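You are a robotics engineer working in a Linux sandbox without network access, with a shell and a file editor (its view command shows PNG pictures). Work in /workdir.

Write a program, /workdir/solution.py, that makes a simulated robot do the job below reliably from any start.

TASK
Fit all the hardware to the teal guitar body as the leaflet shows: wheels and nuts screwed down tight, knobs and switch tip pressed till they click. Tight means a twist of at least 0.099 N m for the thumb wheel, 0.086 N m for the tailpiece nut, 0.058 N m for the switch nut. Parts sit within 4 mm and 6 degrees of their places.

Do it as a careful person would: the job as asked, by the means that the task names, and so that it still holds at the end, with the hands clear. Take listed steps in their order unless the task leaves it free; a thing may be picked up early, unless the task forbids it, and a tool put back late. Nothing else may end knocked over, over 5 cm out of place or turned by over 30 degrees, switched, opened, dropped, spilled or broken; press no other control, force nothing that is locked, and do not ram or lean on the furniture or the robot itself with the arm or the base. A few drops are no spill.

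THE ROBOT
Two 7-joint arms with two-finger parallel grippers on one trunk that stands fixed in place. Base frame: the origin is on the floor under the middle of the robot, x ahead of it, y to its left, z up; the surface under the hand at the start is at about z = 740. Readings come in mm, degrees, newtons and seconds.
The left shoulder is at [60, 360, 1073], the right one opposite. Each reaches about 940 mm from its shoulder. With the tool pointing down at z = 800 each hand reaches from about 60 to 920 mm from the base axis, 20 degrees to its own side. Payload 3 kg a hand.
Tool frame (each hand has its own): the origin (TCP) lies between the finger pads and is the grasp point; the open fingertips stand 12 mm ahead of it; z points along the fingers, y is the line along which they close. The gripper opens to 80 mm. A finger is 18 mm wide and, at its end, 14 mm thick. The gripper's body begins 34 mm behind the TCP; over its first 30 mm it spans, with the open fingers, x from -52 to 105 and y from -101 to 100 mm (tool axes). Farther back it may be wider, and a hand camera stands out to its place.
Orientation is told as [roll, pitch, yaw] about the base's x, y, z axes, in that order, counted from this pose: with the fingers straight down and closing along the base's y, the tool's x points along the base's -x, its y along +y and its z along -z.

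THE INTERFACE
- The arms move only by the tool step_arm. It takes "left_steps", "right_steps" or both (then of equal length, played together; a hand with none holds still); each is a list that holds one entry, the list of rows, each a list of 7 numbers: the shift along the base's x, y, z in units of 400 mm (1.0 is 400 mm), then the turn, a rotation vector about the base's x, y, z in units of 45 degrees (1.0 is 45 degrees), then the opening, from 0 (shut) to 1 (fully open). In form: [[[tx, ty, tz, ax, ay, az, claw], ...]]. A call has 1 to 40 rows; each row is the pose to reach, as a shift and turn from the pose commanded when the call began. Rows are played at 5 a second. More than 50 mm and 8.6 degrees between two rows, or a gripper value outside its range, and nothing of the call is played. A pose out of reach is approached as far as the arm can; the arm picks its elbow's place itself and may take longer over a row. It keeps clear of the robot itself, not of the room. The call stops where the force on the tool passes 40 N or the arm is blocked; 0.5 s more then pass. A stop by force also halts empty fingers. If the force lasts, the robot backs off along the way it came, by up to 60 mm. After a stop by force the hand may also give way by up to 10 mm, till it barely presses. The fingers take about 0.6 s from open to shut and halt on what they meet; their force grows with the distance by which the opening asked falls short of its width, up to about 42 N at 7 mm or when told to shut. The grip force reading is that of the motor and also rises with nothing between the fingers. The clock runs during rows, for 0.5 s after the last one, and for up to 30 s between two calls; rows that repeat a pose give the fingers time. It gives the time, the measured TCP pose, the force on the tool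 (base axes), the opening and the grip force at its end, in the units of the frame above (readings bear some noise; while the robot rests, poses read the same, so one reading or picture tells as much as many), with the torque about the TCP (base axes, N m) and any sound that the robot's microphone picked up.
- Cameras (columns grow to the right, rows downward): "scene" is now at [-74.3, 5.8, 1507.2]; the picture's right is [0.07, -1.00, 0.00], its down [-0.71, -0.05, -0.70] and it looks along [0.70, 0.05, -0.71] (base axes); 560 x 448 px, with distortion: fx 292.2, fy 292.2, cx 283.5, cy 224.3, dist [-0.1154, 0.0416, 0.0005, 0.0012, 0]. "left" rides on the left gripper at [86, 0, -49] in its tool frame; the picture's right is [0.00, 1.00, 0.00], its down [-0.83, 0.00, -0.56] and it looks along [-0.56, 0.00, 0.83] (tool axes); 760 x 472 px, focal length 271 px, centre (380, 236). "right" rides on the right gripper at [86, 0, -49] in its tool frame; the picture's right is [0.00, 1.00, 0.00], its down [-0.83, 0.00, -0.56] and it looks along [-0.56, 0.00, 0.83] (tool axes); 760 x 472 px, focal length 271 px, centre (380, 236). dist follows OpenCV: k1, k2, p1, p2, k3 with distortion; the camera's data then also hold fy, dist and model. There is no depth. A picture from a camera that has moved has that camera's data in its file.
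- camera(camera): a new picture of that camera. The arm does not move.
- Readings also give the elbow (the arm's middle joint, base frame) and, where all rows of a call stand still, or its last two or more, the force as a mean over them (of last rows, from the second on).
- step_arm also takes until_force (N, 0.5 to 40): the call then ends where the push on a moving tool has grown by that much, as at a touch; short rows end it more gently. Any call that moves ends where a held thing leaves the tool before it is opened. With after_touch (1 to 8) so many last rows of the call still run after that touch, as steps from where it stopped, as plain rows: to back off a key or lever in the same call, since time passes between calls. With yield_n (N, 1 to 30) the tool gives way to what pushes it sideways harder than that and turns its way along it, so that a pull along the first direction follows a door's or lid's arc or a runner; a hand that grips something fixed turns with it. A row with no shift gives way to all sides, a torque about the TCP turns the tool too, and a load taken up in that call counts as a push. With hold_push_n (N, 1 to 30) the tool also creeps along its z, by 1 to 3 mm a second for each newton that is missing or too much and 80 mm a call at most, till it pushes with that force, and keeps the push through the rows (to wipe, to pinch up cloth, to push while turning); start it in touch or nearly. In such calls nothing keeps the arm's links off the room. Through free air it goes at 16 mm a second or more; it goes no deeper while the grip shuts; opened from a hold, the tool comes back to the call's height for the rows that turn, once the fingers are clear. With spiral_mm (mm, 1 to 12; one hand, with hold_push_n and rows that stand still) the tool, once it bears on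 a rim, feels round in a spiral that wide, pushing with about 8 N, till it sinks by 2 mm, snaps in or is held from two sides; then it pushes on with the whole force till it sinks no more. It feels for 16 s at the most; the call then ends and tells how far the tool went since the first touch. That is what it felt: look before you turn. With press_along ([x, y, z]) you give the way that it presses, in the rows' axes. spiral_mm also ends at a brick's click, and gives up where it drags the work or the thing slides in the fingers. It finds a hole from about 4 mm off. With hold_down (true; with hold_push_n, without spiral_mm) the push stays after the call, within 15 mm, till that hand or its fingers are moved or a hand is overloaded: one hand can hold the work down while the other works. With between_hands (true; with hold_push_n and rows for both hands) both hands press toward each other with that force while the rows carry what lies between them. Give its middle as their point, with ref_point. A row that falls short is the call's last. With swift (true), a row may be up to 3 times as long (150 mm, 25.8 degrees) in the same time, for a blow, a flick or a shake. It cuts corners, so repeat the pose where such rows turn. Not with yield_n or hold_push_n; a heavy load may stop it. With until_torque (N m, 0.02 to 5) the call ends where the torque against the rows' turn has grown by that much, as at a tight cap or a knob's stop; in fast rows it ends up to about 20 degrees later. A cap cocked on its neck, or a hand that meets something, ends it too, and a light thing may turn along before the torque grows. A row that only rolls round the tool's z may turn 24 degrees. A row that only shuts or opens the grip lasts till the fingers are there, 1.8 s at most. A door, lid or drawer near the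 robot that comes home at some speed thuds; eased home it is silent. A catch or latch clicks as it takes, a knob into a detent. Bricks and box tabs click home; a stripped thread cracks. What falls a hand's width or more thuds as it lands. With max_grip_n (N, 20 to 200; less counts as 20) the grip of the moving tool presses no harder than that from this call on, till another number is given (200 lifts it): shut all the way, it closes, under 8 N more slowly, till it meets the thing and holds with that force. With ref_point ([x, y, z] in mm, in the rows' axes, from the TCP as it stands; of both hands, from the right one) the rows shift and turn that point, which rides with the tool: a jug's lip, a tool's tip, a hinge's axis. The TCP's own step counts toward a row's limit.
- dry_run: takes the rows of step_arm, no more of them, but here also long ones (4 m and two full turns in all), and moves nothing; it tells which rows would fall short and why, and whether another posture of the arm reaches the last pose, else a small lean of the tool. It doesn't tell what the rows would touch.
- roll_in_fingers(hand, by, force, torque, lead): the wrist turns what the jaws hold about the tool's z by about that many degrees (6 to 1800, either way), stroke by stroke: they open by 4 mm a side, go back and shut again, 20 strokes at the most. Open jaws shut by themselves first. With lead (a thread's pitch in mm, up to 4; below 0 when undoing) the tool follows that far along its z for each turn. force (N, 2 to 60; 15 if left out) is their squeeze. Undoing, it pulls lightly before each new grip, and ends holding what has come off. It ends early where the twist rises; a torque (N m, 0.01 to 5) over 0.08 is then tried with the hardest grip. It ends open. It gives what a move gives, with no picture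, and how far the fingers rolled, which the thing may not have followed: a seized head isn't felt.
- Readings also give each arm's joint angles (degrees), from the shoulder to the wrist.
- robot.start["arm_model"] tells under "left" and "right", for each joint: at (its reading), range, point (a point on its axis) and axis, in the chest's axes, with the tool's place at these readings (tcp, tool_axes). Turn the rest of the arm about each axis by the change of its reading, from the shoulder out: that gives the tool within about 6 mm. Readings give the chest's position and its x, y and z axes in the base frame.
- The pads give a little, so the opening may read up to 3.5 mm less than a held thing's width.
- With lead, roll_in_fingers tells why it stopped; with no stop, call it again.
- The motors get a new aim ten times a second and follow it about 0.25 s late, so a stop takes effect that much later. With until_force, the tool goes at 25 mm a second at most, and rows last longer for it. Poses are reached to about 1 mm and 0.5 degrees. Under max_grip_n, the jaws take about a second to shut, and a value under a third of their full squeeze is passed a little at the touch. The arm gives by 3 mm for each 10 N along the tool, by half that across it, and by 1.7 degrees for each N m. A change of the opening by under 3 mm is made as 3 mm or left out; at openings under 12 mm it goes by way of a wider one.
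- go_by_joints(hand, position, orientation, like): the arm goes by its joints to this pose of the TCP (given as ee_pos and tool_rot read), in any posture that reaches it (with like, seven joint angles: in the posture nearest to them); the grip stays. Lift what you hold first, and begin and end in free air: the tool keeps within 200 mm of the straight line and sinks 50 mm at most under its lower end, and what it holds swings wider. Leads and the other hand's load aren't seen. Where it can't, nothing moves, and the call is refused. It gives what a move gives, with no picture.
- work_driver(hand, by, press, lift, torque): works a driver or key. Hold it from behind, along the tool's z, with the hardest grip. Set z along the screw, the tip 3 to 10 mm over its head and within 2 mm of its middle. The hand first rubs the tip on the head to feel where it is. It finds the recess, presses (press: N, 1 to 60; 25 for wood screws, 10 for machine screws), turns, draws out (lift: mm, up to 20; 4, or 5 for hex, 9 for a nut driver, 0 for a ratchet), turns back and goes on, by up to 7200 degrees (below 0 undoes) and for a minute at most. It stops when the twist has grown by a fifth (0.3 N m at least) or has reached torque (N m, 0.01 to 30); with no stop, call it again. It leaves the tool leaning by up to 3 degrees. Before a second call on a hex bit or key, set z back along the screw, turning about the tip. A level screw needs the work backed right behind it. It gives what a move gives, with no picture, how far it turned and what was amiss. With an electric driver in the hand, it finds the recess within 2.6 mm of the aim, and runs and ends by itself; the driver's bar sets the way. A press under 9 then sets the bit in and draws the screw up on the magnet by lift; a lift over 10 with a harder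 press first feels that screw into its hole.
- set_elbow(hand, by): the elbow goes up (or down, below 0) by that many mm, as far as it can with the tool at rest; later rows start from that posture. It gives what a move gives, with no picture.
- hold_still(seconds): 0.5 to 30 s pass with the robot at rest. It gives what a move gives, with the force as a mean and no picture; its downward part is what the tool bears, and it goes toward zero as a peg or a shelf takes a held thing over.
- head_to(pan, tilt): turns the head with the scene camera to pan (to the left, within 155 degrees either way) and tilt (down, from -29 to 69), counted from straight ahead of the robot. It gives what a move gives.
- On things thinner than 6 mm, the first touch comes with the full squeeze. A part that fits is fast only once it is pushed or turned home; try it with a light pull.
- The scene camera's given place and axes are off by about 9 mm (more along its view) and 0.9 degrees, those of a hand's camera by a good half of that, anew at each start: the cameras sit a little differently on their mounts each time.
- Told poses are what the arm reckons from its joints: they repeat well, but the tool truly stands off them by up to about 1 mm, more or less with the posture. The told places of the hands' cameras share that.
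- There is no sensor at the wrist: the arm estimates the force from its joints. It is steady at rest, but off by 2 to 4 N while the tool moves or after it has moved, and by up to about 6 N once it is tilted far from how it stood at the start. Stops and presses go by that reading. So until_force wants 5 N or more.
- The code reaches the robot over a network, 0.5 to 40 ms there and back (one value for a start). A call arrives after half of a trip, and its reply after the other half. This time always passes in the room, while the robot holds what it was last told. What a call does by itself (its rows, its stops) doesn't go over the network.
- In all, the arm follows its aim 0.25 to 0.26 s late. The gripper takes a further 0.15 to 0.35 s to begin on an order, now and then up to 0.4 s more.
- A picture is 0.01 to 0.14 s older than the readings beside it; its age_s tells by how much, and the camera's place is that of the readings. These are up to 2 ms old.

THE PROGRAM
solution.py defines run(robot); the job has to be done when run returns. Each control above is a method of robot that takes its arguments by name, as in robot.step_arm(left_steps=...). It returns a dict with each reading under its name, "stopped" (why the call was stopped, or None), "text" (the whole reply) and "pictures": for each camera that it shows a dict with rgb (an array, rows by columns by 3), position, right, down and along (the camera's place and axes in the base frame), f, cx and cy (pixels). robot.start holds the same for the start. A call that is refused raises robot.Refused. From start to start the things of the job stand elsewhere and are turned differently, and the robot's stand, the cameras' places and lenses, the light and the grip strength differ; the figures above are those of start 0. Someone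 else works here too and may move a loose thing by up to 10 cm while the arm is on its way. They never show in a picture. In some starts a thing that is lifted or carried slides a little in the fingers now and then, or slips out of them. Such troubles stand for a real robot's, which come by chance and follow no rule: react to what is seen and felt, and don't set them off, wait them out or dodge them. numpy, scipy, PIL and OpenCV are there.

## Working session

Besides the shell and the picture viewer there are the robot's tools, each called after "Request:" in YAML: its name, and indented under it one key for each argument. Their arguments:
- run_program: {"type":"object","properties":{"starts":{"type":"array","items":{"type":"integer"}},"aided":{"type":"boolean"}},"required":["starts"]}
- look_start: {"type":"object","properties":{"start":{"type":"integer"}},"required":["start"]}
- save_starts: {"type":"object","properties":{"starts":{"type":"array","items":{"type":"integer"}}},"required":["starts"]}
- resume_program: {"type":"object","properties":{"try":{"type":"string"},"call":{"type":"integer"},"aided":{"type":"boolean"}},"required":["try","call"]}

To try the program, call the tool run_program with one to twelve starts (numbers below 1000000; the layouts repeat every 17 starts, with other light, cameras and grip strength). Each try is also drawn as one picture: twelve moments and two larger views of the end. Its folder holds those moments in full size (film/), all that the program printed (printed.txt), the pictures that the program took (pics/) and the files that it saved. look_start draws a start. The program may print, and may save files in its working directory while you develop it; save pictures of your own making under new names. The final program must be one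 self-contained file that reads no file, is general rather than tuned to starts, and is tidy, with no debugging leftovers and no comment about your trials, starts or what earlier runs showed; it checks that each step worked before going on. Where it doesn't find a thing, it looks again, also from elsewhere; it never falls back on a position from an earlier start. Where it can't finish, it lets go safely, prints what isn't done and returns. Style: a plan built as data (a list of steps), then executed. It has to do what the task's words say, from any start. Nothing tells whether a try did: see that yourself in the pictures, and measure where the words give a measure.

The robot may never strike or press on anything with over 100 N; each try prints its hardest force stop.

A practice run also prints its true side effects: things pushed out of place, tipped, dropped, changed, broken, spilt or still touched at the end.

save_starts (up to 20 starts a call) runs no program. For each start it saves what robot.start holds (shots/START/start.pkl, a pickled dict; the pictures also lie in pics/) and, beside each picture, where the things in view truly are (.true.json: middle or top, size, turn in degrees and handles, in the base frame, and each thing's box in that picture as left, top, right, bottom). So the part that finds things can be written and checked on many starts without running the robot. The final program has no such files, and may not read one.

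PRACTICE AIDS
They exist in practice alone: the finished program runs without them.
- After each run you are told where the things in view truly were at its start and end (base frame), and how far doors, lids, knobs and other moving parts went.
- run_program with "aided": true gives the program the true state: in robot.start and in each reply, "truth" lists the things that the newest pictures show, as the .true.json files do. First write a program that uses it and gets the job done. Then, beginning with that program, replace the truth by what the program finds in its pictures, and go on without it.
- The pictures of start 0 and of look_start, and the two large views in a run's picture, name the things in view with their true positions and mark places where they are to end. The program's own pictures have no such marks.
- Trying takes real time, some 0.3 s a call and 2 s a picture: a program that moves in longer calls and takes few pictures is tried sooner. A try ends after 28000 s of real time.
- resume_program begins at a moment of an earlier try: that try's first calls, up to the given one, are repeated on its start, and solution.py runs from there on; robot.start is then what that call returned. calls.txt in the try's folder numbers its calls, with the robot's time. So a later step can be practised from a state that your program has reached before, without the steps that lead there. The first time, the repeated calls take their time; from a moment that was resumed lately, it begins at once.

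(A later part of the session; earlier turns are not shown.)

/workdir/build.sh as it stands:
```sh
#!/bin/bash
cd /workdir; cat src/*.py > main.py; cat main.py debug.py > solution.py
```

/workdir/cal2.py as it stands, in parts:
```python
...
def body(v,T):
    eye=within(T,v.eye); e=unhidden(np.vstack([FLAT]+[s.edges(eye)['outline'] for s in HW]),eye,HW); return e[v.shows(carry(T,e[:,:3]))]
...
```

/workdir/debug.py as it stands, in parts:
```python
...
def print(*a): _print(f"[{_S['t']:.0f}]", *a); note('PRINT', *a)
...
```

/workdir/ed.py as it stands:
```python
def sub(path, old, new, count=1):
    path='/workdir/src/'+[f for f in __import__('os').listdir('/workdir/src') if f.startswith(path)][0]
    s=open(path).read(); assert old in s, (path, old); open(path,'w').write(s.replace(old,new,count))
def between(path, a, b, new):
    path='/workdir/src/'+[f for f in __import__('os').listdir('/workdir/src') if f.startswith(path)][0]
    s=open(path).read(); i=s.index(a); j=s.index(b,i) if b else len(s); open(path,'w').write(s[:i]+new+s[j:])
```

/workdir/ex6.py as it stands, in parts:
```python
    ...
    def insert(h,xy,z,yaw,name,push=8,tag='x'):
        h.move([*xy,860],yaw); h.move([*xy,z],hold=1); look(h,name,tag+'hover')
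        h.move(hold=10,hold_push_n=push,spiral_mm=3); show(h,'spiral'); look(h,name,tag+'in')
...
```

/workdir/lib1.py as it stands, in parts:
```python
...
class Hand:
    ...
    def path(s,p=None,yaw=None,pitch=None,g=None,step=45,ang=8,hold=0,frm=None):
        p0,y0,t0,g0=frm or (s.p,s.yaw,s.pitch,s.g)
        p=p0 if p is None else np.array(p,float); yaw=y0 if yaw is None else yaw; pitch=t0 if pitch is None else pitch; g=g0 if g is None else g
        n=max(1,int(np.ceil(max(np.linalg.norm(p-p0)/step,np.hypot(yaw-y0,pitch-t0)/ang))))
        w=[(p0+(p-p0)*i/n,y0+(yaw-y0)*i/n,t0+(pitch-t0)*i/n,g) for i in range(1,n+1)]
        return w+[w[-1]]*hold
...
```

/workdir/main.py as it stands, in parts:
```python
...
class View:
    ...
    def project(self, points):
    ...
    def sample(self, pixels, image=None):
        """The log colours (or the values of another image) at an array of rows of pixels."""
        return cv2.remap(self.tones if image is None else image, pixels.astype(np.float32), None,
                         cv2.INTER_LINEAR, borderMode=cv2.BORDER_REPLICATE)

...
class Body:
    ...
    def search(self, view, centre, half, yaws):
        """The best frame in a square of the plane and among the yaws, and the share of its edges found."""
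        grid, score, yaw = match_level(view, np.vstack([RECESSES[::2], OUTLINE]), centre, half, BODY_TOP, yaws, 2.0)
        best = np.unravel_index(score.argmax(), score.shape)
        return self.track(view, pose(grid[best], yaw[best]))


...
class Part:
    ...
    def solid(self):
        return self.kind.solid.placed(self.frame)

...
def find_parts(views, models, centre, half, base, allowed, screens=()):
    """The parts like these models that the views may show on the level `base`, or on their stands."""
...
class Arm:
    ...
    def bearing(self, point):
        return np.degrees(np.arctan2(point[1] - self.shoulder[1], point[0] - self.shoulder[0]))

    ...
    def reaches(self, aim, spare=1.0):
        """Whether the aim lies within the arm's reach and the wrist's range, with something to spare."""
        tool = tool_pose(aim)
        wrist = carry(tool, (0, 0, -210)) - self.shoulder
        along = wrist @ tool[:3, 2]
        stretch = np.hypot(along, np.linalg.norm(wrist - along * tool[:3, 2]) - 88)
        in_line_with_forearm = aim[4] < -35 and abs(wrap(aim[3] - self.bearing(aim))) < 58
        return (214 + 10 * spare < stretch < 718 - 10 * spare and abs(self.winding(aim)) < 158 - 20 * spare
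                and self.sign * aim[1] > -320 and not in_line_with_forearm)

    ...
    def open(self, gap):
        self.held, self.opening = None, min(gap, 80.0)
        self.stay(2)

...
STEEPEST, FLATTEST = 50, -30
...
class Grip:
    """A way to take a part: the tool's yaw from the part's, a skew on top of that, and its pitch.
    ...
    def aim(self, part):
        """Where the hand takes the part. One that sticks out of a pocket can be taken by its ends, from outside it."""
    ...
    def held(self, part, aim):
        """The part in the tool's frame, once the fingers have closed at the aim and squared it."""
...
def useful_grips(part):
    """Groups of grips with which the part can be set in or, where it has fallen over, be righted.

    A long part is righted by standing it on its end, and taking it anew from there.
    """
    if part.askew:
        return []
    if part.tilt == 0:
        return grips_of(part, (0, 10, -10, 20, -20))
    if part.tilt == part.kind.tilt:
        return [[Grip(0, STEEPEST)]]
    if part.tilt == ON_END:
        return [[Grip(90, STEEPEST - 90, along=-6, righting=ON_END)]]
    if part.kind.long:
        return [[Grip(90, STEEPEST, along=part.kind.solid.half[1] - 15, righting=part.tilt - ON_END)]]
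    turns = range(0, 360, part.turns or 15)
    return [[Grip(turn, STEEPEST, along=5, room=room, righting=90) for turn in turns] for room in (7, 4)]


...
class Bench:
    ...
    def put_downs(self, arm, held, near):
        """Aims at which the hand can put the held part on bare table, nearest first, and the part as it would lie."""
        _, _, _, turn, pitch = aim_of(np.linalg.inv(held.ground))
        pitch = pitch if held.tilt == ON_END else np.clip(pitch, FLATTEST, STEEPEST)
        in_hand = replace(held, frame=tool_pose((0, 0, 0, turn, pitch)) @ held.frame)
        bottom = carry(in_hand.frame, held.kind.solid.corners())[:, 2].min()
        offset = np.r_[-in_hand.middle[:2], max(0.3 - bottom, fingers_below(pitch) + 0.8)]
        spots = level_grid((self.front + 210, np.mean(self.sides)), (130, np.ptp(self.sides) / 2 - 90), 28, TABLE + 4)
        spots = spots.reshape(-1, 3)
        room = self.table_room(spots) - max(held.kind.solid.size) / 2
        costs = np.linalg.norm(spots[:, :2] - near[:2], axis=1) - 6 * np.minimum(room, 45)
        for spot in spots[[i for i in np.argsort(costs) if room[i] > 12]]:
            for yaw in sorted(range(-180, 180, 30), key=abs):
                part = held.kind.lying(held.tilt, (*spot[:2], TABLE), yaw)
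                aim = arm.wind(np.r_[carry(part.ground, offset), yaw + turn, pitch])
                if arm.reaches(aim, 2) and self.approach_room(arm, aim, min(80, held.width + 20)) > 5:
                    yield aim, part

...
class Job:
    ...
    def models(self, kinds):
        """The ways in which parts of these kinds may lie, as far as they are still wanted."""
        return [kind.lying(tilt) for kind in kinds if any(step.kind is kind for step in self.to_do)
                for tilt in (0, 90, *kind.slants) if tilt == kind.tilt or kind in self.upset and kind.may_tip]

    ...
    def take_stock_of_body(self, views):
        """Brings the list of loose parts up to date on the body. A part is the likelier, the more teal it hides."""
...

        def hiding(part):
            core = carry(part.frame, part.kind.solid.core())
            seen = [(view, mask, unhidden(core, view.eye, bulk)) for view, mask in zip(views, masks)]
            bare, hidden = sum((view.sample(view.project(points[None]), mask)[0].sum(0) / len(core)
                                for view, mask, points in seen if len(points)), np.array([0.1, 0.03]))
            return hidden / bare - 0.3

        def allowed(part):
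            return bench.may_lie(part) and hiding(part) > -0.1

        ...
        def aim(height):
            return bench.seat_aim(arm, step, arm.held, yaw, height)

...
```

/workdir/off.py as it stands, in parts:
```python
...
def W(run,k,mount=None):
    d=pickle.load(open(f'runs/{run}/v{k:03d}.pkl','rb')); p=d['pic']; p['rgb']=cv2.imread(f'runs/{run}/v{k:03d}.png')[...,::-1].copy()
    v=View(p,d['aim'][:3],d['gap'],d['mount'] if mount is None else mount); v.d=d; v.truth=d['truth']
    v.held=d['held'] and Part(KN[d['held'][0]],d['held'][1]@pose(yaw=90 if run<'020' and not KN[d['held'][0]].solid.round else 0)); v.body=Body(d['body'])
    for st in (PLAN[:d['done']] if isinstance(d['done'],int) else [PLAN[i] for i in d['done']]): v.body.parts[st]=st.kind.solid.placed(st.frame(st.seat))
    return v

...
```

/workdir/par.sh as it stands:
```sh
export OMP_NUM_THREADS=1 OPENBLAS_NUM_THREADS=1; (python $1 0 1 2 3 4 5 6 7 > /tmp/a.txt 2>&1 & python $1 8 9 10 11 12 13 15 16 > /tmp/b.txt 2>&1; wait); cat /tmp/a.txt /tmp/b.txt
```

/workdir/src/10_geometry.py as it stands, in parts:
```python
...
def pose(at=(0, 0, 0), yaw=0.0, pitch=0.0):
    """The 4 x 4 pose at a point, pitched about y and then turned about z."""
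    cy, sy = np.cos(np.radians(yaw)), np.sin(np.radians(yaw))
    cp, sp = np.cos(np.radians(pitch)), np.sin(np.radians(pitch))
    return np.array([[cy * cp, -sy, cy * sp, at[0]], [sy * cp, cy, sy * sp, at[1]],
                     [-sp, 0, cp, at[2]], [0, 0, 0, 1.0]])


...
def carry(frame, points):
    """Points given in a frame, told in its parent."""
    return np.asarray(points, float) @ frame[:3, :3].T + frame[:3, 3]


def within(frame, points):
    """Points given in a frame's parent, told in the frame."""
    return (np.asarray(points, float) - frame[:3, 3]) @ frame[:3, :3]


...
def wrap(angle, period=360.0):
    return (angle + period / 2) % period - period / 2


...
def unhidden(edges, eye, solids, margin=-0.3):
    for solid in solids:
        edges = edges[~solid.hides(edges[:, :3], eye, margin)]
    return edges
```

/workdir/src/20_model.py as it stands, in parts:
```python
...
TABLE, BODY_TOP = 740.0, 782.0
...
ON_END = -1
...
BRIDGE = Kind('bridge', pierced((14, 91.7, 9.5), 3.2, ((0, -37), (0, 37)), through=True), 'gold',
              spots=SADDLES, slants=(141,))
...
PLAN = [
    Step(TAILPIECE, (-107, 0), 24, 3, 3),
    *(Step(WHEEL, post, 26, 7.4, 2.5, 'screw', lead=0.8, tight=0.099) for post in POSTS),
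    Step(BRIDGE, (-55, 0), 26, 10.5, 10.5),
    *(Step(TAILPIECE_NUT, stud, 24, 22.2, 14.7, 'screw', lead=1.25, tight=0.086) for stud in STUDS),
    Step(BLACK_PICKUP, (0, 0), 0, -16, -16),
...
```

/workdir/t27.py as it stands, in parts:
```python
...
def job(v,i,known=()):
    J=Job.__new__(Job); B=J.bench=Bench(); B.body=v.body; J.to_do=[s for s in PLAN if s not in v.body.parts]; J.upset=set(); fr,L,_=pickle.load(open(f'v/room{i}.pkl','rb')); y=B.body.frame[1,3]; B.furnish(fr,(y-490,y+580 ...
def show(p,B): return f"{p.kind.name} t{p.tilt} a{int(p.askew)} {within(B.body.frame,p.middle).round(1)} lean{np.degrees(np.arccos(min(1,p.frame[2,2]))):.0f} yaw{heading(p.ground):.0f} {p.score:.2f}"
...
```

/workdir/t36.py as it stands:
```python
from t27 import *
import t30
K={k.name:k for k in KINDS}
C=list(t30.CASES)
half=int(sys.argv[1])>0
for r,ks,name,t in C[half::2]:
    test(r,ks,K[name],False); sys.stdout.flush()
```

```bash
cd /workdir; cat > /tmp/e.py <<'E'
import sys; sys.path.insert(0,'/workdir')
from ed import *
sub('50','''        in_line_with_forearm = aim[4] < -35 and abs(wrap(aim[3] - self.bearing(aim))) < 58
''','''        in_line_with_forearm = not -35 < aim[4] < 55 and tool[:3, 2] @ pose(yaw=self.bearing(aim))[:3, 0] > 0.35
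''')
sub('60','''        return [[Grip(90, STEEPEST - 90, along=-6, righting=ON_END)]]
''','''        return [[Grip(90, STEEPEST - 90, along=-6, righting=ON_END)], [Grip(270, FLATTEST + 90, along=6, righting=ON_END)]]
''')
E
python3 /tmp/e.py; ./build.sh; ./par.sh t43.py | cut -c1-200 | sed 's/| ERR 0 /E/'
cat > /tmp/a.py <<'E'
import sys; sys.path.insert(0,'/workdir')
from t27 import *
def stock(run,t0,t1):
    import re
    k=0; out=[]
    for l in open(f'runs/{run}/log.txt'):
        m=re.search(r'\] look (\d+)',l)
        if m: k=int(m[1])
        if '] stock' in l and t0<=float(l[1:].split()[0])<=t1: out.append(k)
    return out
for run,t0,t1 in (('029_start36',173,210),('029_start37',300,340),('029_start37',690,730),('029_start38',215,250),('029_start38',425,460),('029_start38',530,570)):
    ks=stock(run,t0,t1); i=int(run[-2:])%17
    Vs=[W(run,k) for k in (ks[0]-1,ks[0])]; J=job(Vs[-1],i); J.upset={BRIDGE}; B=J.bench; J.to_do=[PLAN[3]]
    J.take_stock_of_body(Vs); Vs=[W(run,k) for k in (ks[-1]-1,ks[-1])]
    T=[t for t in Vs[-1].truth if 'bridge' in t['name']][0]; print(run,ks,within(B.body.frame,T['centre']),T['tilt'],T['yaw'])
    for p in B.loose: print('   body',show(p,B))
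    if T['centre'][2]<760:
        P=sorted(find_parts(Vs,J.models([BRIDGE]),T['centre'][:2],(60,60),TABLE,B.may_lie,B.body.bulk),key=lambda p:-p.score); seen=set()
        for p in P:
            if p.tilt not in seen: seen.add(p.tilt); print('   ',show(p,B))
E
python3 /tmp/a.py
```

```text
0 tailpiece 1s l t90 p50->[649, 444, 829, -150, -40] | l t-1 p-40->[643, 505, 756, 90, 50] E-3.6 | l t0 p0
0 bridge 1s l t180 p0->[531, 468, 753, 60, 0] | l t180 p50->[531, 479, 817, -90, -40] | l t-1 p60->[531, 499, 756, -90, -30] E-5.1 | l t0 p0
1 tailpiece 1s l t180 p50->[560, 525, 756, -90, 50] | l t180 p50->[560, 505, 829, -90, -40] | l t-1 p60->[560, 532, 756, -90, -30] E-4.0 | l t0 p0
1 bridge 1s l t141 p0->[560, 495, 753, -120, 0] | l t141 p50->[555, 501, 817, -51, -40] | l t-1 p60->[560, 526, 756, -90, -30] E-5.1 | l t0 p0
2 tailpiece 1s l t90 p0->[584, 257, 753, -90, 0] | l t90 p50->[562, 345, 829, -150, -40] | l t-1 p-40->[584, 294, 756, 90, 50] E-3.6 | l t0 p0
2 bridge 4s l t90 p-20->[571, 315, 756, -60, -20] | l t90 p50->[564, 346, 817, -150, -40] | l t-1 p-40->[572, 315, 756, -60, 50] E-4.8 | l t0 p0
3 tailpiece 1s l t180 p50->[548, 265, 829, -90, -40] | l t-1 p60->[567, 287, 756, -120, -30] E-4.0 | l t0 p0
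3 bridge 1s l t180 p10->[576, 255, 755, 60, 10] | l t180 p50->[576, 266, 817, -90, -40] | l t-1 p60->[576, 286, 756, -90, -30] E-5.1 | l t0 p0
4 tailpiece 2s l t90 p0->[634, 494, 753, -90, 0] | l t90 p50->[640, 455, 829, -150, -40] | l t-1 p-40->[634, 516, 756, 90, 50] E-3.6 | l t0 p0
4 bridge 0s l t141 p50->[633, 291, 817, -81, -40] | l t-1 p60->[634, 314, 756, -90, -30] E-5.1 | l t0 p0
5 tailpiece 0s l t180 p50->[556, 216, 829, -90, -40] | l t-1 p60->[575, 238, 756, -120, -30] E-4.0 | l t0 p0
5 bridge 6s l t90 p0->[500, 206, 753, -120, 0] | l t90 p0->[388, 430, 753, 60, 0] | l t90 p0->[388, 430, 753, 60, 0] | l t90 p0->[388, 430, 753, 60, 0] | l t90 p0->[388, 430, 753, 60, 0]
6 tailpiece 1s l t90 p-20->[584, 429, 756, -120, -20] | l t90 p50->[590, 433, 829, -150, -40] | l t-1 p-40->[584, 466, 756, 90, 50] E-3.6 | l t0 p0
6 bridge 1s l t180 p0->[528, 205, 753, -90, 0] | l t180 p50->[528, 216, 817, -90, -40] | l t-1 p60->[528, 236, 756, -90, -30] E-5.1 | l t0 p0
7 tailpiece 1s l t180 p0->[684, 255, 753, -60, 0] | l t180 p50->[689, 263, 829, -120, -40] | l t-1 p60->[652, 273, 756, -30, -30] E-4.0 | l t0 p0
7 bridge 1s l t141 p0->[628, 255, 753, -90, 0] | l t141 p50->[655, 262, 817, -81, -40] | l t-1 p60->[629, 270, 756, -30, -30] E-5.1 | l t0 p0
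8 tailpiece 1s l t90 p0->[501, 345, 753, 60, 0] | l t90 p50->[506, 348, 829, -150, -40] | l t-1 p-40->[501, 382, 756, 90, 50] E-3.6 | l t0 p0
8 bridge 1s l t90 p0->[473, 345, 753, 60, 0] | l t90 p50->[480, 349, 817, -150, -40] | l t-1 p-40->[473, 376, 756, 90, 50] E-4.8 | l t0 p0
9 tailpiece 0s l t180 p50->[685, 516, 829, -90, -40] | l t-1 p60->[685, 543, 756, -90, -30] E-4.0 | l t0 p0
9 bridge 1s l t180 p0->[517, 310, 753, 30, 0] | l t180 p50->[517, 321, 817, -90, -40] | l t-1 p60->[544, 326, 756, -150, -30] E-5.1 | l t0 p0
10 tailpiece 1s l t90 p0->[487, 423, 753, 60, 0] | l t90 p50->[577, 343, 829, -150, -40] | l t-1 p-40->[487, 460, 756, 90, 50] E-3.6 | l t0 p0
10 bridge 3s l t141 p10->[487, 453, 755, -90, 10] | l t141 p50->[482, 429, 817, -51, -40] | l t-1 p60->[487, 454, 756, -90, -30] E-5.1 | l t0 p0
11 tailpiece 1s l t180 p0->[757, 524, 753, -90, 0] | l t180 p50->[757, 534, 829, -90, -40] | l t-1 p60->[757, 561, 756, -90, -30] E-4.0 | l t0 p0
11 bridge 2s l t90 p0->[729, 552, 753, -60, 0] | l t90 p0->[729, 552, 753, -60, 0] | l t90 p0->[729, 552, 753, -60, 0] | l t90 p0->[729, 552, 753, -60, 0] | l t90 p0->[729, 552, 753, -60, 0]
12 tailpiece 1s l t90 p50->[633, 455, 829, -150, -40] | l t-1 p-40->[627, 517, 756, 90, 50] E-3.6 | l t0 p0
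12 bridge 2s l t180 p-20->[431, 256, 756, -150, -20] | r t180 p50->[468, 250, 817, 150, -40] | r t-1 p60->[404, 240, 756, 30, -30] E-5.1 | l t0 p0
13 tailpiece 1s l t180 p0->[584, 206, 753, -90, 0] | l t180 p50->[584, 216, 829, -90, -40] | l t-1 p60->[584, 243, 756, -90, -30] E-4.0 | l t0 p0
13 bridge 1s l t141 p0->[500, 430, 753, 60, 0] | l t141 p50->[582, 214, 817, -81, -40] | l t-1 p60->[584, 237, 756, -90, -30] E-5.1 | l t0 p0
15 tailpiece 0s l t180 p50->[595, 300, 829, -90, -40] | l t-1 p60->[595, 327, 756, -90, -30] E-4.0 | l t0 p0
15 bridge 1s l t180 p-10->[595, 318, 755, 60, -10] | l t180 p50->[595, 301, 817, -90, -40] | l t-1 p60->[595, 321, 756, -90, -30] E-5.1 | l t0 p0
16 tailpiece 1s l t90 p50->[389, 150, 829, -180, -40] | l t-1 p-40->[364, 202, 756, -120, 50] E-3.6 | l t0 p0
16 bridge 3s l t141 p50->[550, 318, 756, 60, 50] | l t141 p50->[493, 269, 817, -81, -40] | l t-1 p60->[398, 177, 756, -120, -30] E-5.1 | l t0 p0
029_start36 [19, 23] [-292.85   87.5   -35.45] 141 141.0
   body bridge t0 a1 [155.6 159.5 -14.5] lean42 yaw-88 0.62
    bridge t141 a0 [-291.    88.8  -34. ] lean141 yaw141 0.74
    bridge t0 a0 [-290.7   89.3  -37.6] lean0 yaw141 0.59
    bridge t90 a0 [-293.6   85.6  -35.6] lean90 yaw-39 0.55
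029_start37 [34, 38] [ -77.82 -100.26    6.9 ] 141 136.0
   body bridge t90 a1 [ -79.2 -100.8    9.5] lean39 yaw136 0.99
   body bridge t141 a0 [-78.8 142.5   8.1] lean141 yaw173 0.65
029_start37 [87, 91] [-268.72   78.55  -35.19] 141 150.0
   body bridge t0 a1 [-13.9 171.3 -20.7] lean40 yaw48 0.61
029_start38 [24, 28] [-218.1   215.06  -35.08] 90 -33.0
   body bridge t0 a1 [150.3 116.5   8.9] lean43 yaw39 0.61
    bridge t90 a0 [-216.6  217.5  -35.1] lean90 yaw-33 0.70
    bridge t141 a0 [-213.5  221.   -33.8] lean141 yaw147 0.43
    bridge t0 a0 [-216.2  220.   -37.6] lean0 yaw147 0.39
029_start38 [43, 47] [ 123.01 -129.81  -35.14] 141 -177.0
    bridge t141 a0 [ 123.2 -130.7  -33.7] lean141 yaw3 0.88
    bridge t0 a0 [ 123.1 -132.2  -37.2] lean0 yaw3 0.65
    bridge t90 a0 [ 120.3 -133.1  -35.1] lean90 yaw-178 0.49
029_start38 [57, 61] [  95.09 -126.04  -35.42] 90 -170.0
    bridge t90 a0 [  94.8 -127.7  -35.3] lean90 yaw-170 0.82
    bridge t141 a0 [  94.6 -126.4  -34.3] lean141 yaw9 0.52
    bridge t0 a0 [  92.  -125.8  -37.7] lean0 yaw11 0.47
```

```bash
cd /workdir; cat > /tmp/e.py <<'E'
import sys; sys.path.insert(0,'/workdir')
from ed import *
sub('60','''        pitch = pitch if held.tilt == ON_END else np.clip(pitch, FLATTEST, STEEPEST)
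''','''        pitch, spare = (pitch, 0.7) if held.tilt == ON_END else (np.clip(pitch, FLATTEST, STEEPEST), 2)
''')
sub('60','if arm.reaches(aim, 2) and self','if arm.reaches(aim, spare) and self')
between('70','        def hiding(part):','        def allowed(part):','''        def hiding(part):
            """The share that it hides of the teal behind it, less what a small part in a pocket is granted."""
            core = carry(part.frame, part.kind.solid.core())
            seen = [(view, mask, unhidden(core, view.eye, bulk)) for view, mask in zip(views, masks)]
            bare, hidden = sum((view.sample(view.project(points[None]), mask)[0].sum(0) / len(core)
                                for view, mask, points in seen if len(points)), np.zeros(2))
            return (hidden + 0.09 * part.solid.round) / (bare + 0.3) - 0.3

''')
E
python3 /tmp/e.py; ./build.sh; ./par.sh t43.py | cut -c1-200 | sed 's/| ERR 0 /E/' | grep -v "t0 p0$"; python3 /tmp/a.py | grep -v "^    bridge"; (python3 t36.py 0 > /tmp/o1 2>&1 & python3 t36.py 1 > /tmp/o2 2>&1; wait); cat /tmp/o1 /tmp/o2 | sed 's/\.0\b//g; s/  */ /g; s/array//g' | cut -c1-150
```

```text
2 bridge 3s l t90 p-20->[571, 315, 756, -60, -20] | l t90 p50->[340, 225, 817, -210, -40] | l t-1 p-40->[317, 287, 756, -120, 50] E-4.8 | l t0 p20
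029_start36 [19, 23] [-292.85   87.5   -35.45] 141 141.0
029_start37 [34, 38] [ -77.82 -100.26    6.9 ] 141 136.0
   body bridge t90 a1 [ -79.2 -100.8    9.5] lean39 yaw136 0.95
029_start37 [87, 91] [-268.72   78.55  -35.19] 141 150.0
029_start38 [24, 28] [-218.1   215.06  -35.08] 90 -33.0
029_start38 [43, 47] [ 123.01 -129.81  -35.14] 141 -177.0
029_start38 [57, 61] [  95.09 -126.04  -35.42] 90 -170.0
026_start17 (37, 38) 5s truth [(([ 171.7, -159.6, -22.5]), 90, 163)]
 black pickup t0 a0 [143.6 -7.5 14.9] lean0 yaw89 0.38
026_start18 (48, 49) 4s truth [(([-65.4, 19.2, 28.5]), 6, -71)]
 pickup ring t0 a1 [-66. 19.2 28.5] lean7 yaw-71 0.92
026_start19 (26, 27) 3s truth [(([-137.4, 44.2, 7. ]), 0, -122)]
 bridge t0 a0 [-138. 44.2 5.1] lean0 yaw58 1.04
026_start20 (40, 41) 2s truth [(([87.4, -9.7, 14.8]), 180, 88)]
 gold pickup t0 a0 [87.4 -9.4 14.9] lean0 yaw88 0.95
026_start21 (52, 53) 4s truth [(([-18.4, -20.4, 13.5]), 22, 106), (([ 0. , -0.4, 3.5]), 0, -84)]
 pickup ring t0 a1 [-18.4 -20.3 14.5] lean22 yaw107 0.86
026_start22 (42, 43) 4s truth [(([-77.1, -0.8, 24. ]), 57, 92)]
 black pickup t90 a1 [-77.3 -0.9 24.4] lean52 yaw92 0.83
026_start23 (97, 98) 5s truth []
026_start24 (66, 67) 4s truth []
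026_start25 (45, 46) 3s truth [(([-136.9, 242.4, -27.3]), 180, 92)]
026_start27 (257, 258) 5s truth [(([-33.8, -96.3, 10.1]), 0, -20)]
 cream knob t90 a0 [ 71.2 -39. 12.2] lean90 yaw0 0.36
026_start28 (198, 199) 4s truth [(([-129.7, 33.9, 17.9]), 35, 78)]
 pickup ring t0 a1 [-131.2 32.6 18.2] lean36 yaw78 0.93
 pickup ring t0 a0 [-68.4 8.1 3.9] lean0 yaw93 0.40
026_start17 (89, 90) 5s truth [(([-130. , -95.9, 13.4]), 90, -151)]
 cream knob t90 a0 [-128.9 -95.3 12.3] lean90 yaw119 1.04
026_start18 (166, 167) 5s truth []
 switch nut t90 a1 [-35.4 -11.8 12. ] lean72 yaw2 0.96
026_start19 (57, 58) 4s truth [(([-127.7, 15.5, 17.9]), 35, -83), (([ 0.3, -0. , 3.9]), 0, -90)]
 pickup ring t0 a1 [-127.8 15. 18.3] lean35 yaw97 0.95
026_start20 (65, 66) 4s truth [(([-93.1, 1.3, 27.9]), 19, -56), (([-1. , 0.3, 3.9]), 0, -91)]
 pickup ring t0 a1 [-92.1 0.8 28.7] lean19 yaw125 0.96
026_start22 (12, 13) 2s truth [(([-152.4, 38.5, 5.8]), 0, 69)]
 tailpiece t0 a0 [-153. 38.2 6.1] lean0 yaw69 0.99
026_start23 (25, 26) 2s truth [(([-174.2, 18.8, 6.6]), 0, 108)]
 bridge t0 a0 [-174.3 18.7 4.5] lean0 yaw108 0.97
026_start24 (43, 44) 3s truth [(([-0.4, -0.6, 3.7]), 0, 91)]
026_start25 (30, 31) 6s truth [(([-107.4, 40.6, 19.5]), 0, -143)]
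 tailpiece nut t90 a0 [95.7 -0.4 -5.2] lean90 yaw86 0.45
026_start27 (69, 70) 5s truth [(([-33.7, -96.4, 10. ]), 0, -20)]
026_start28 (34, 35) 6s truth [(([-79.3, -3.3, 26.8]), 36, 90)]
 black pickup t0 a1 [-79.8 -3.5 25.8] lean35 yaw-85 0.81
```

```bash
cd /workdir; ./build.sh; rm -rf src_030; cp -r src src_030; cat >> solution.py <<'E'

def _ctx(n): return [(i, []) for i in range(n)]
CASES = {47: [(3, [('roll', 65), R, ('roll', 70), R, R])],
 48: _ctx(3) + [(3, [R, ('roll', 75), R, R, R])],
 49: [(0, [('roll', 80), ('roll', 72), R, ('roll', 85), R, R])],
 50: [(13, []), (14, [('at', -25.4, -121.5, 3), R, R, R, R, R, R, R])],
 51: _ctx(15) + [(15, [R, R, R, R]), (16, [R, R, R])],
 52: [(10, [('at', 82, -33, 8), R, R, R, R]), (11, [R, R, R, R])],
 53: _ctx(11) + [(11, [R] * 7)],
 54: [(0, []), (1, [R] * 4), (2, [R] * 5)],
 55: _ctx(4) + [(4, [R] * 4), (5, [R] * 4)],
 56: _ctx(12) + [(12, [R] * 7)],
 57: _ctx(6) + [(6, [R] * 3), (7, [R] * 4)],
 58: _ctx(8) + [(8, [R] * 3), (9, [R] * 4)]}
SEED = 100
E
python3 -c "import solution"
```

```text
(no output)
```

Request:
run_program:
  starts: [47,48,49,50,51,52,53,54,55,56,57,58]
  aided: true

```text
start 47: the program ran to its end; ended at 257 s after 182 calls; force stops 0; side effects: none; picture: runs/030_start47/film.png
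truly, at the start (base frame, mm): guitar body middle [449.0, -69.0, 775.0], turned -88.0 degrees; gold pickup middle [383.0, 362.0, 755.0], turned -105.0 degrees; pickup ring middle [425.0, 195.0, 744.0], turned 152.0 degrees; black pickup middle [384.0, 286.0, 755.0], turned -92.0 degrees; pickup ring middle [316.0, 197.0, 744.0], turned 168.0 degrees; guitar bridge middle [631.0, 331.0, 747.0], turned -160.0 degrees; tailpiece middle [521.0, 296.0, 746.0], turned 152.0 degrees; switch ring middle [352.0, -345.0, 759.0], turned -68.0 degrees; thumb wheel middle [534.0, -296.0, 744.0], turned -68.0 degrees; tailpiece nut middle [332.0, -433.0, 745.0], turned -110.0 degrees; thumb wheel middle [362.0, -493.0, 744.0], turned 71.0 degrees; tailpiece nut middle [527.0, -359.0, 745.0], turned 160.0 degrees; cream knob middle [552.0, -425.0, 748.0], turned -93.0 degrees; cream knob middle [293.0, -368.0, 748.0], turned 103.0 degrees; black knob middle [452.0, -340.0, 748.0], turned 9.0 degrees; black knob middle [710.0, -459.0, 748.0], turned -45.0 degrees
truly, at the end (base frame, mm): guitar body middle [449.0, -69.0, 775.0], turned -88.0 degrees; gold pickup middle [383.0, 362.0, 755.0], turned -105.0 degrees; pickup ring middle [425.0, 195.0, 744.0], turned 152.0 degrees; black pickup middle [384.0, 286.0, 755.0], turned -92.0 degrees; pickup ring middle [316.0, 197.0, 744.0], turned 168.0 degrees; guitar bridge middle [429.0, -448.0, 747.0], turned 10.0 degrees; tailpiece middle [521.0, 296.0, 746.0], turned 152.0 degrees; switch ring middle [352.0, -345.0, 759.0], turned -68.0 degrees; thumb wheel middle [534.0, -296.0, 744.0], turned -68.0 degrees; tailpiece nut middle [332.0, -433.0, 745.0], turned -110.0 degrees; thumb wheel middle [362.0, -493.0, 744.0], turned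 71.0 degrees; tailpiece nut middle [527.0, -359.0, 745.0], turned 160.0 degrees; cream knob middle [552.0, -425.0, 748.0], turned -93.0 degrees; cream knob middle [293.0, -368.0, 748.0], turned 103.0 degrees; black knob middle [452.0, -340.0, 748.0], turned 9.0 degrees; black knob middle [710.0, -459.0, 748.0], turned -45.0 degrees
[113] staged bridge
[180] staged bridge
[257] staged bridge
[257] bridge: a move was refused: row 1 steps farther than a row can; nothing moved; looking again
[257] bridge: a move was refused: row 1 steps farther than a row can; nothing moved; looking again
[257] bridge: a move was refused: row 1 steps farther than a row can; nothing moved; looking again
[257] bridge: a move was refused: row 1 steps farther than a row can; nothing moved; looking again
[257] FAILED 
[257] Stopping: a move was refused: row 1 steps farther than a row can; nothing moved.
[257] Not done: tailpiece, thumb wheel, thumb wheel, bridge, tailpiece nut, tailpiece nut, black pickup, gold pickup, pickup ring, pickup ring, switch ring, switch nut, switch tip, cream knob, cream knob, black knob, black knob

start 48: the program ran to its end; ended at 296 s after 200 calls; force stops 0; side effects: none; picture: runs/030_start48/film.png
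truly, at the start (base frame, mm): guitar body middle [515.0, -68.0, 775.0], turned -90.0 degrees; gold pickup middle [425.0, 224.0, 755.0], turned 115.0 degrees; pickup ring middle [502.0, 417.0, 744.0], turned -169.0 degrees; black pickup middle [589.0, 218.0, 755.0], turned -168.0 degrees; pickup ring middle [602.0, 397.0, 744.0], turned -110.0 degrees; guitar bridge middle [695.0, 171.0, 747.0], turned 90.0 degrees; tailpiece middle [722.0, 250.0, 746.0], turned -174.0 degrees; switch ring middle [481.0, -431.0, 759.0], turned -95.0 degrees; thumb wheel middle [583.0, -357.0, 744.0], turned -25.0 degrees; tailpiece nut middle [342.0, -454.0, 745.0], turned -133.0 degrees; thumb wheel middle [449.0, -335.0, 744.0], turned 145.0 degrees; tailpiece nut middle [319.0, -117.0, 745.0], turned 77.0 degrees; cream knob middle [524.0, -368.0, 748.0], turned -162.0 degrees; cream knob middle [392.0, -457.0, 748.0], turned 146.0 degrees; black knob middle [349.0, -504.0, 748.0], turned 100.0 degrees; black knob middle [334.0, -231.0, 748.0], turned 22.0 degrees
truly, at the end (base frame, mm): guitar body middle [515.0, -68.0, 775.0], turned -90.0 degrees; gold pickup middle [425.0, 224.0, 755.0], turned 115.0 degrees; pickup ring middle [502.0, 417.0, 744.0], turned -169.0 degrees; black pickup middle [589.0, 218.0, 755.0], turned -168.0 degrees; pickup ring middle [602.0, 397.0, 744.0], turned -110.0 degrees; guitar bridge middle [470.0, -330.0, 747.0], turned -176.0 degrees; tailpiece middle [515.0, 44.0, 791.0], turned -90.0 degrees; switch ring middle [481.0, -431.0, 759.0], turned -95.0 degrees; thumb wheel middle [479.0, -8.0, 794.0], turned -70.0 degrees; tailpiece nut middle [342.0, -454.0, 745.0], turned -133.0 degrees; thumb wheel middle [553.0, -8.0, 794.0], turned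 -6.0 degrees; tailpiece nut middle [319.0, -117.0, 745.0], turned 77.0 degrees; cream knob middle [524.0, -368.0, 748.0], turned -162.0 degrees; cream knob middle [392.0, -457.0, 748.0], turned 146.0 degrees; black knob middle [349.0, -504.0, 748.0], turned 100.0 degrees; black knob middle [334.0, -231.0, 748.0], turned 22.0 degrees
[215] staged bridge
[296] staged bridge
[296] bridge: a move was refused: row 1 steps farther than a row can; nothing moved; looking again
[296] bridge: a move was refused: row 1 steps farther than a row can; nothing moved; looking again
[296] bridge: a move was refused: row 1 steps farther than a row can; nothing moved; looking again
[296] bridge: a move was refused: row 1 steps farther than a row can; nothing moved; looking again
[296] FAILED 
[296] Stopping: a move was refused: row 1 steps farther than a row can; nothing moved.
[296] Not done: bridge, tailpiece nut, tailpiece nut, black pickup, gold pickup, pickup ring, pickup ring, switch ring, switch nut, switch tip, cream knob, cream knob, black knob, black knob

start 49: the program ran to its end; ended at 708 s after 459 calls; force stops 0; side effects: none; picture: runs/030_start49/film.png
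truly, at the start (base frame, mm): guitar body middle [618.0, -65.0, 775.0], turned -91.0 degrees; gold pickup middle [509.0, 215.0, 755.0], turned -67.0 degrees; pickup ring middle [494.0, 390.0, 744.0], turned -165.0 degrees; black pickup middle [676.0, 199.0, 755.0], turned 2.0 degrees; pickup ring middle [693.0, 354.0, 744.0], turned 32.0 degrees; guitar bridge middle [821.0, 107.0, 747.0], turned 172.0 degrees; tailpiece middle [862.0, 315.0, 746.0], turned 133.0 degrees; switch ring middle [508.0, -451.0, 759.0], turned -82.0 degrees; thumb wheel middle [642.0, -479.0, 744.0], turned -84.0 degrees; tailpiece nut middle [662.0, -354.0, 745.0], turned -130.0 degrees; thumb wheel middle [564.0, -370.0, 744.0], turned -48.0 degrees; tailpiece nut middle [588.0, -531.0, 745.0], turned -107.0 degrees; cream knob middle [468.0, -525.0, 748.0], turned 93.0 degrees; cream knob middle [581.0, -430.0, 748.0], turned 113.0 degrees; black knob middle [599.0, -296.0, 748.0], turned 166.0 degrees; black knob middle [482.0, -349.0, 748.0], turned 92.0 degrees
truly, at the end (base frame, mm): guitar body middle [618.0, -65.0, 775.0], turned -91.0 degrees; gold pickup middle [509.0, 215.0, 755.0], turned -67.0 degrees; pickup ring middle [494.0, 390.0, 744.0], turned -165.0 degrees; black pickup middle [681.0, 194.0, 755.0], turned -3.0 degrees; pickup ring middle [693.0, 354.0, 744.0], turned 32.0 degrees; guitar bridge middle [821.0, 107.0, 747.0], turned 172.0 degrees; tailpiece middle [621.0, 48.0, 791.0], turned -91.0 degrees; switch ring middle [508.0, -451.0, 759.0], turned -82.0 degrees; thumb wheel middle [642.0, -479.0, 744.0], turned -84.0 degrees; tailpiece nut middle [662.0, -354.0, 745.0], turned -130.0 degrees; thumb wheel middle [564.0, -370.0, 744.0], turned -48.0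 degrees; tailpiece nut middle [588.0, -531.0, 745.0], turned -107.0 degrees; cream knob middle [468.0, -525.0, 748.0], turned 93.0 degrees; cream knob middle [581.0, -430.0, 748.0], turned 113.0 degrees; black knob middle [599.0, -296.0, 748.0], turned 166.0 degrees; black knob middle [482.0, -349.0, 748.0], turned 92.0 degrees
[118] staged tailpiece
[195] staged tailpiece
[299] staged tailpiece
[451] staged tailpiece
[554] staged tailpiece
[623] staged tailpiece
[708] Not done: thumb wheel, thumb wheel, bridge, tailpiece nut, tailpiece nut, black pickup, gold pickup, pickup ring, pickup ring, switch ring, switch nut, switch tip, cream knob, cream knob, black knob, black knob

start 50: the program ran to its end; ended at 1072 s after 766 calls; force stops 0; side effects: none; picture: runs/030_start50/film.png
truly, at the start (base frame, mm): guitar body middle [516.0, -89.0, 775.0], turned -90.0 degrees; gold pickup middle [484.0, 165.0, 755.0], turned -96.0 degrees; pickup ring middle [596.0, 213.0, 744.0], turned -29.0 degrees; black pickup middle [445.0, 356.0, 755.0], turned 54.0 degrees; pickup ring middle [589.0, 425.0, 744.0], turned 82.0 degrees; guitar bridge middle [770.0, 138.0, 747.0], turned 154.0 degrees; tailpiece middle [352.0, 256.0, 746.0], turned 139.0 degrees; switch ring middle [496.0, -473.0, 759.0], turned -73.0 degrees; thumb wheel middle [359.0, -373.0, 744.0], turned 103.0 degrees; tailpiece nut middle [617.0, -505.0, 745.0], turned -80.0 degrees; thumb wheel middle [614.0, -335.0, 744.0], turned 166.0 degrees; tailpiece nut middle [307.0, -297.0, 745.0], turned -119.0 degrees; cream knob middle [333.0, -138.0, 748.0], turned 143.0 degrees; cream knob middle [317.0, -228.0, 748.0], turned 169.0 degrees; black knob middle [561.0, -475.0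, 748.0], turned -69.0 degrees; black knob middle [723.0, -418.0, 748.0], turned -56.0 degrees
truly, at the end (base frame, mm): guitar body middle [516.0, -89.0, 775.0], turned -90.0 degrees; gold pickup middle [484.0, 165.0, 755.0], turned -96.0 degrees; pickup ring middle [596.0, 213.0, 744.0], turned -29.0 degrees; black pickup middle [445.0, 356.0, 755.0], turned 54.0 degrees; pickup ring middle [589.0, 425.0, 744.0], turned 82.0 degrees; guitar bridge middle [770.0, 138.0, 747.0], turned 154.0 degrees; tailpiece middle [352.0, 256.0, 746.0], turned 139.0 degrees; switch ring middle [496.0, -473.0, 759.0], turned -73.0 degrees; thumb wheel middle [359.0, -373.0, 744.0], turned 103.0 degrees; tailpiece nut middle [617.0, -505.0, 745.0], turned -80.0 degrees; thumb wheel middle [614.0, -335.0, 744.0], turned 166.0 degrees; tailpiece nut middle [307.0, -297.0, 745.0], turned -119.0 degrees; cream knob middle [421.0, -52.0, 793.0], turned 84.0 degrees; cream knob middle [429.0, 26.0, 793.0], turned 27.0 degrees; black knob middle [561.0, -475.0, 748.0], turned -69.0 degrees; black knob middle [723.0, -418.0, 748.0], turned -56.0 degrees
[144] staged cream knob
[237] staged cream knob
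[309] staged cream knob
[374] staged cream knob
[445] staged cream knob
[508] staged cream knob
[887] staged cream knob
[958] staged cream knob
[1072] Not done: tailpiece, thumb wheel, thumb wheel, bridge, tailpiece nut, tailpiece nut, black pickup, gold pickup, pickup ring, pickup ring, switch ring, switch nut, switch tip, black knob, black knob

start 51: the simulator could not run this start; take another

start 52: the program ran to its end; ended at 1456 s after 944 calls; force stops 1, the hardest at 40 N; side effects: none; picture: runs/030_start52/film.png
truly, at the start (base frame, mm): guitar body middle [653.0, 75.0, 775.0], turned -87.0 degrees; gold pickup middle [535.0, 333.0, 755.0], turned -172.0 degrees; pickup ring middle [634.0, 384.0, 744.0], turned 140.0 degrees; black pickup middle [684.0, 542.0, 755.0], turned -55.0 degrees; pickup ring middle [727.0, 438.0, 744.0], turned -4.0 degrees; guitar bridge middle [834.0, 491.0, 747.0], turned -142.0 degrees; tailpiece middle [926.0, 437.0, 746.0], turned -7.0 degrees; switch ring middle [595.0, -329.0, 759.0], turned -119.0 degrees; thumb wheel middle [655.0, -215.0, 744.0], turned -124.0 degrees; tailpiece nut middle [694.0, -296.0, 745.0], turned 150.0 degrees; thumb wheel middle [685.0, -168.0, 744.0], turned -98.0 degrees; tailpiece nut middle [508.0, -284.0, 745.0], turned 171.0 degrees; cream knob middle [751.0, -278.0, 748.0], turned -29.0 degrees; cream knob middle [901.0, -244.0, 748.0], turned -82.0 degrees; black knob middle [799.0, -271.0, 748.0], turned 4.0 degrees; black knob middle [567.0, -192.0, 748.0], turned 171.0 degrees
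truly, at the end (base frame, mm): guitar body middle [653.0, 75.0, 775.0], turned -87.0 degrees; gold pickup middle [535.0, 333.0, 755.0], turned -172.0 degrees; pickup ring middle [634.0, 384.0, 744.0], turned 140.0 degrees; pickup ring middle [727.0, 438.0, 744.0], turned -4.0 degrees; guitar bridge middle [834.0, 491.0, 747.0], turned -142.0 degrees; tailpiece middle [926.0, 437.0, 746.0], turned -7.0 degrees; switch ring middle [655.0, -2.0, 767.0], turned -119.0 degrees; thumb wheel middle [655.0, -215.0, 744.0], turned -124.0 degrees; thumb wheel middle [685.0, -168.0, 744.0], turned -98.0 degrees; tailpiece nut middle [508.0, -284.0, 745.0], turned 171.0 degrees; cream knob middle [751.0, -278.0, 748.0], turned -29.0 degrees; cream knob middle [901.0, -244.0, 748.0], turned -82.0 degrees; black knob middle [799.0, -271.0, 748.0], turned 4.0 degrees; black knob middle [567.0, -192.0, 748.0], turned 171.0 degrees; switch nut middle [746.0, -41.0, 794.0], turned -74.0 degrees; switch tip middle [642.0, -169.0, 746.0], turned 8.0 degrees
[105] staged switch ring
[176] switch ring: the fingers did not get hold of the switch ring; looking again
[742] switch ring: no switch ring is in sight; looking again
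[905] switch ring: no switch ring is in sight; looking again
[1058] switch ring: no switch ring is in sight; looking again
[1058] FAILED 
[1082] staged switch nut
[1165] staged switch nut
[1242] staged switch nut
[1340] switch nut: no way is clear for the left hand; looking again
[1456] Not done: tailpiece, thumb wheel, thumb wheel, bridge, tailpiece nut, tailpiece nut, black pickup, gold pickup, pickup ring, pickup ring, switch ring, switch tip, cream knob, cream knob, black knob, black knob

start 53: the simulator could not run this start; take another

start 54: the program ran to its end; ended at 1149 s after 788 calls; force stops 0; side effects: none; picture: runs/030_start54/film.png
truly, at the start (base frame, mm): guitar body middle [497.0, -20.0, 775.0], turned -91.0 degrees; gold pickup middle [421.0, 233.0, 755.0], turned -155.0 degrees; pickup ring middle [523.0, 454.0, 744.0], turned -2.0 degrees; black pickup middle [343.0, 373.0, 755.0], turned 61.0 degrees; pickup ring middle [470.0, 352.0, 744.0], turned -74.0 degrees; guitar bridge middle [687.0, 244.0, 747.0], turned -68.0 degrees; tailpiece middle [671.0, 340.0, 746.0], turned 52.0 degrees; switch ring middle [430.0, -417.0, 759.0], turned -80.0 degrees; thumb wheel middle [726.0, -463.0, 744.0], turned 95.0 degrees; tailpiece nut middle [559.0, -433.0, 745.0], turned -154.0 degrees; thumb wheel middle [352.0, -335.0, 744.0], turned -75.0 degrees; tailpiece nut middle [604.0, -379.0, 745.0], turned -18.0 degrees; cream knob middle [416.0, -267.0, 748.0], turned -99.0 degrees; cream knob middle [363.0, -401.0, 748.0], turned -24.0 degrees; black knob middle [526.0, -297.0, 748.0], turned 83.0 degrees; black knob middle [712.0, -347.0, 748.0], turned -19.0 degrees
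truly, at the end (base frame, mm): guitar body middle [495.0, -21.0, 775.0], turned -91.0 degrees; gold pickup middle [421.0, 233.0, 755.0], turned -155.0 degrees; pickup ring middle [523.0, 454.0, 744.0], turned -2.0 degrees; black pickup middle [343.0, 373.0, 755.0], turned 61.0 degrees; pickup ring middle [470.0, 352.0, 744.0], turned -74.0 degrees; guitar bridge middle [687.0, 244.0, 747.0], turned -68.0 degrees; tailpiece middle [498.0, 92.0, 791.0], turned 89.0 degrees; switch ring middle [430.0, -417.0, 759.0], turned -80.0 degrees; thumb wheel middle [460.0, 39.0, 794.0], turned -114.0 degrees; tailpiece nut middle [559.0, -433.0, 745.0], turned -154.0 degrees; thumb wheel middle [534.0, 38.0, 794.0], turned 75.0 degrees; tailpiece nut middle [604.0, -379.0, 745.0], turned -18.0 degrees; cream knob middle [416.0, -267.0, 748.0], turned -99.0 degrees; cream knob middle [363.0, -401.0, 748.0], turned -24.0 degrees; black knob middle [526.0, -297.0, 748.0], turned 83.0 degrees; black knob middle [712.0, -347.0, 748.0], turned -19.0 degrees
[138] staged thumb wheel
[274] staged thumb wheel
[389] staged thumb wheel
[493] staged thumb wheel
[617] staged thumb wheel
[708] staged thumb wheel
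[761] staged thumb wheel
[826] thumb wheel: the fingers met something beside the thumb wheel; looking again
[956] staged thumb wheel
[1075] staged thumb wheel
[1149] Not done: bridge, tailpiece nut, tailpiece nut, black pickup, gold pickup, pickup ring, pickup ring, switch ring, switch nut, switch tip, cream knob, cream knob, black knob, black knob

start 55: the program ran to its end; ended at 2378 s after 1634 calls; force stops 0; side effects: none; picture: runs/030_start55/film.png
truly, at the start (base frame, mm): guitar body middle [495.0, 6.0, 775.0], turned -84.0 degrees; gold pickup middle [557.0, 365.0, 755.0], turned 154.0 degrees; pickup ring middle [386.0, 276.0, 744.0], turned 93.0 degrees; black pickup middle [405.0, 350.0, 755.0], turned -92.0 degrees; pickup ring middle [434.0, 481.0, 744.0], turned -106.0 degrees; guitar bridge middle [773.0, 388.0, 747.0], turned 43.0 degrees; tailpiece middle [782.0, 163.0, 746.0], turned 107.0 degrees; switch ring middle [405.0, -399.0, 759.0], turned -79.0 degrees; thumb wheel middle [494.0, -247.0, 744.0], turned -55.0 degrees; tailpiece nut middle [382.0, -281.0, 745.0], turned -139.0 degrees; thumb wheel middle [538.0, -422.0, 744.0], turned 138.0 degrees; tailpiece nut middle [447.0, -285.0, 745.0], turned 139.0 degrees; cream knob middle [476.0, -378.0, 748.0], turned -112.0 degrees; cream knob middle [618.0, -384.0, 748.0], turned 16.0 degrees; black knob middle [555.0, -327.0, 748.0], turned 90.0 degrees; black knob middle [614.0, -255.0, 748.0], turned 81.0 degrees
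truly, at the end (base frame, mm): guitar body middle [495.0, 5.0, 775.0], turned -84.0 degrees; gold pickup middle [557.0, 365.0, 755.0], turned 154.0 degrees; pickup ring middle [386.0, 276.0, 744.0], turned 93.0 degrees; black pickup middle [405.0, 350.0, 755.0], turned -92.0 degrees; pickup ring middle [434.0, 481.0, 744.0], turned -106.0 degrees; guitar bridge middle [490.0, 65.0, 805.0], turned 96.0 degrees; tailpiece middle [808.0, 97.0, 746.0], turned 111.0 degrees; switch ring middle [405.0, -399.0, 759.0], turned -79.0 degrees; thumb wheel middle [452.0, 61.0, 794.0], turned -110.0 degrees; tailpiece nut middle [524.0, 121.0, 810.0], turned 164.0 degrees; thumb wheel middle [526.0, 69.0, 794.0], turned -7.0 degrees; tailpiece nut middle [442.0, 112.0, 791.0], turned -98.0 degrees; cream knob middle [476.0, -378.0, 748.0], turned -112.0 degrees; cream knob middle [618.0, -384.0, 748.0], turned 16.0 degrees; black knob middle [555.0, -327.0, 748.0], turned 90.0 degrees; black knob middle [614.0, -255.0, 748.0], turned 81.0 degrees
[244] tailpiece: no tailpiece is in sight; looking again
[456] tailpiece: no tailpiece is in sight; looking again
[642] tailpiece: no tailpiece is in sight; looking again
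[838] tailpiece: no tailpiece is in sight; looking again
[1079] tailpiece: no tailpiece is in sight; looking again
[1079] FAILED 
[1236] staged tailpiece nut
[1318] staged tailpiece nut
[1395] staged tailpiece nut
[1738] tailpiece nut: the tailpiece nut is not seated; looking again
[2001] tailpiece nut: the tailpiece nut is not seated; looking again
[2374] tailpiece nut: the tailpiece nut is not seated; looking again
[2374] FAILED 
[2378] Not done: tailpiece, tailpiece nut, black pickup, gold pickup, pickup ring, pickup ring, switch ring, switch nut, switch tip, cream knob, cream knob, black knob, black knob

start 56: the simulator could not run this start; take another

start 57: the program ran to its end; ended at 1353 s after 918 calls; force stops 0; side effects: none; picture: runs/030_start57/film.png
truly, at the start (base frame, mm): guitar body middle [478.0, -62.0, 775.0], turned -91.0 degrees; gold pickup middle [395.0, 270.0, 755.0], turned 12.0 degrees; pickup ring middle [454.0, 359.0, 744.0], turned 90.0 degrees; black pickup middle [322.0, 393.0, 755.0], turned -76.0 degrees; pickup ring middle [638.0, 287.0, 744.0], turned 142.0 degrees; guitar bridge middle [521.0, 233.0, 747.0], turned 127.0 degrees; tailpiece middle [753.0, 271.0, 746.0], turned -108.0 degrees; switch ring middle [376.0, -453.0, 759.0], turned -73.0 degrees; thumb wheel middle [477.0, -303.0, 744.0], turned 18.0 degrees; tailpiece nut middle [338.0, -311.0, 745.0], turned 111.0 degrees; thumb wheel middle [328.0, -513.0, 744.0], turned 4.0 degrees; tailpiece nut middle [268.0, -101.0, 745.0], turned 128.0 degrees; cream knob middle [286.0, -203.0, 748.0], turned 92.0 degrees; cream knob middle [452.0, -416.0, 748.0], turned -104.0 degrees; black knob middle [345.0, -368.0, 748.0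], turned -64.0 degrees; black knob middle [673.0, -420.0, 748.0], turned -40.0 degrees
truly, at the end (base frame, mm): guitar body middle [477.0, -63.0, 775.0], turned -91.0 degrees; gold pickup middle [477.0, -140.0, 781.0], turned -91.0 degrees; pickup ring middle [454.0, 359.0, 744.0], turned 90.0 degrees; black pickup middle [478.0, -58.0, 781.0], turned -91.0 degrees; pickup ring middle [638.0, 287.0, 744.0], turned 142.0 degrees; guitar bridge middle [479.0, -4.0, 805.0], turned 89.0 degrees; tailpiece middle [480.0, 49.0, 791.0], turned -91.0 degrees; switch ring middle [376.0, -453.0, 759.0], turned -73.0 degrees; tailpiece nut middle [439.0, 50.0, 810.0], turned 56.0 degrees; thumb wheel middle [442.0, -2.0, 794.0], turned -31.0 degrees; tailpiece nut middle [521.0, 48.0, 810.0], turned -58.0 degrees; cream knob middle [286.0, -203.0, 748.0], turned 92.0 degrees; cream knob middle [452.0, -416.0, 748.0], turned -104.0 degrees; black knob middle [345.0, -368.0, 748.0], turned -64.0 degrees; black knob middle [673.0, -420.0, 748.0], turned -40.0 degrees; switch nut middle [513.0, -454.0, 744.0], turned 123.0 degrees
[121] tailpiece: something lies where a part was to be put down; looking again
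[449] staged black pickup
[532] staged black pickup
[677] staged black pickup
[790] staged gold pickup
[959] staged gold pickup
[1096] staged gold pickup
[1238] staged gold pickup
[1353] Not done: pickup ring, pickup ring, switch ring, switch nut, switch tip, cream knob, cream knob, black knob, black knob

start 58: the simulator could not run this start; take another
```

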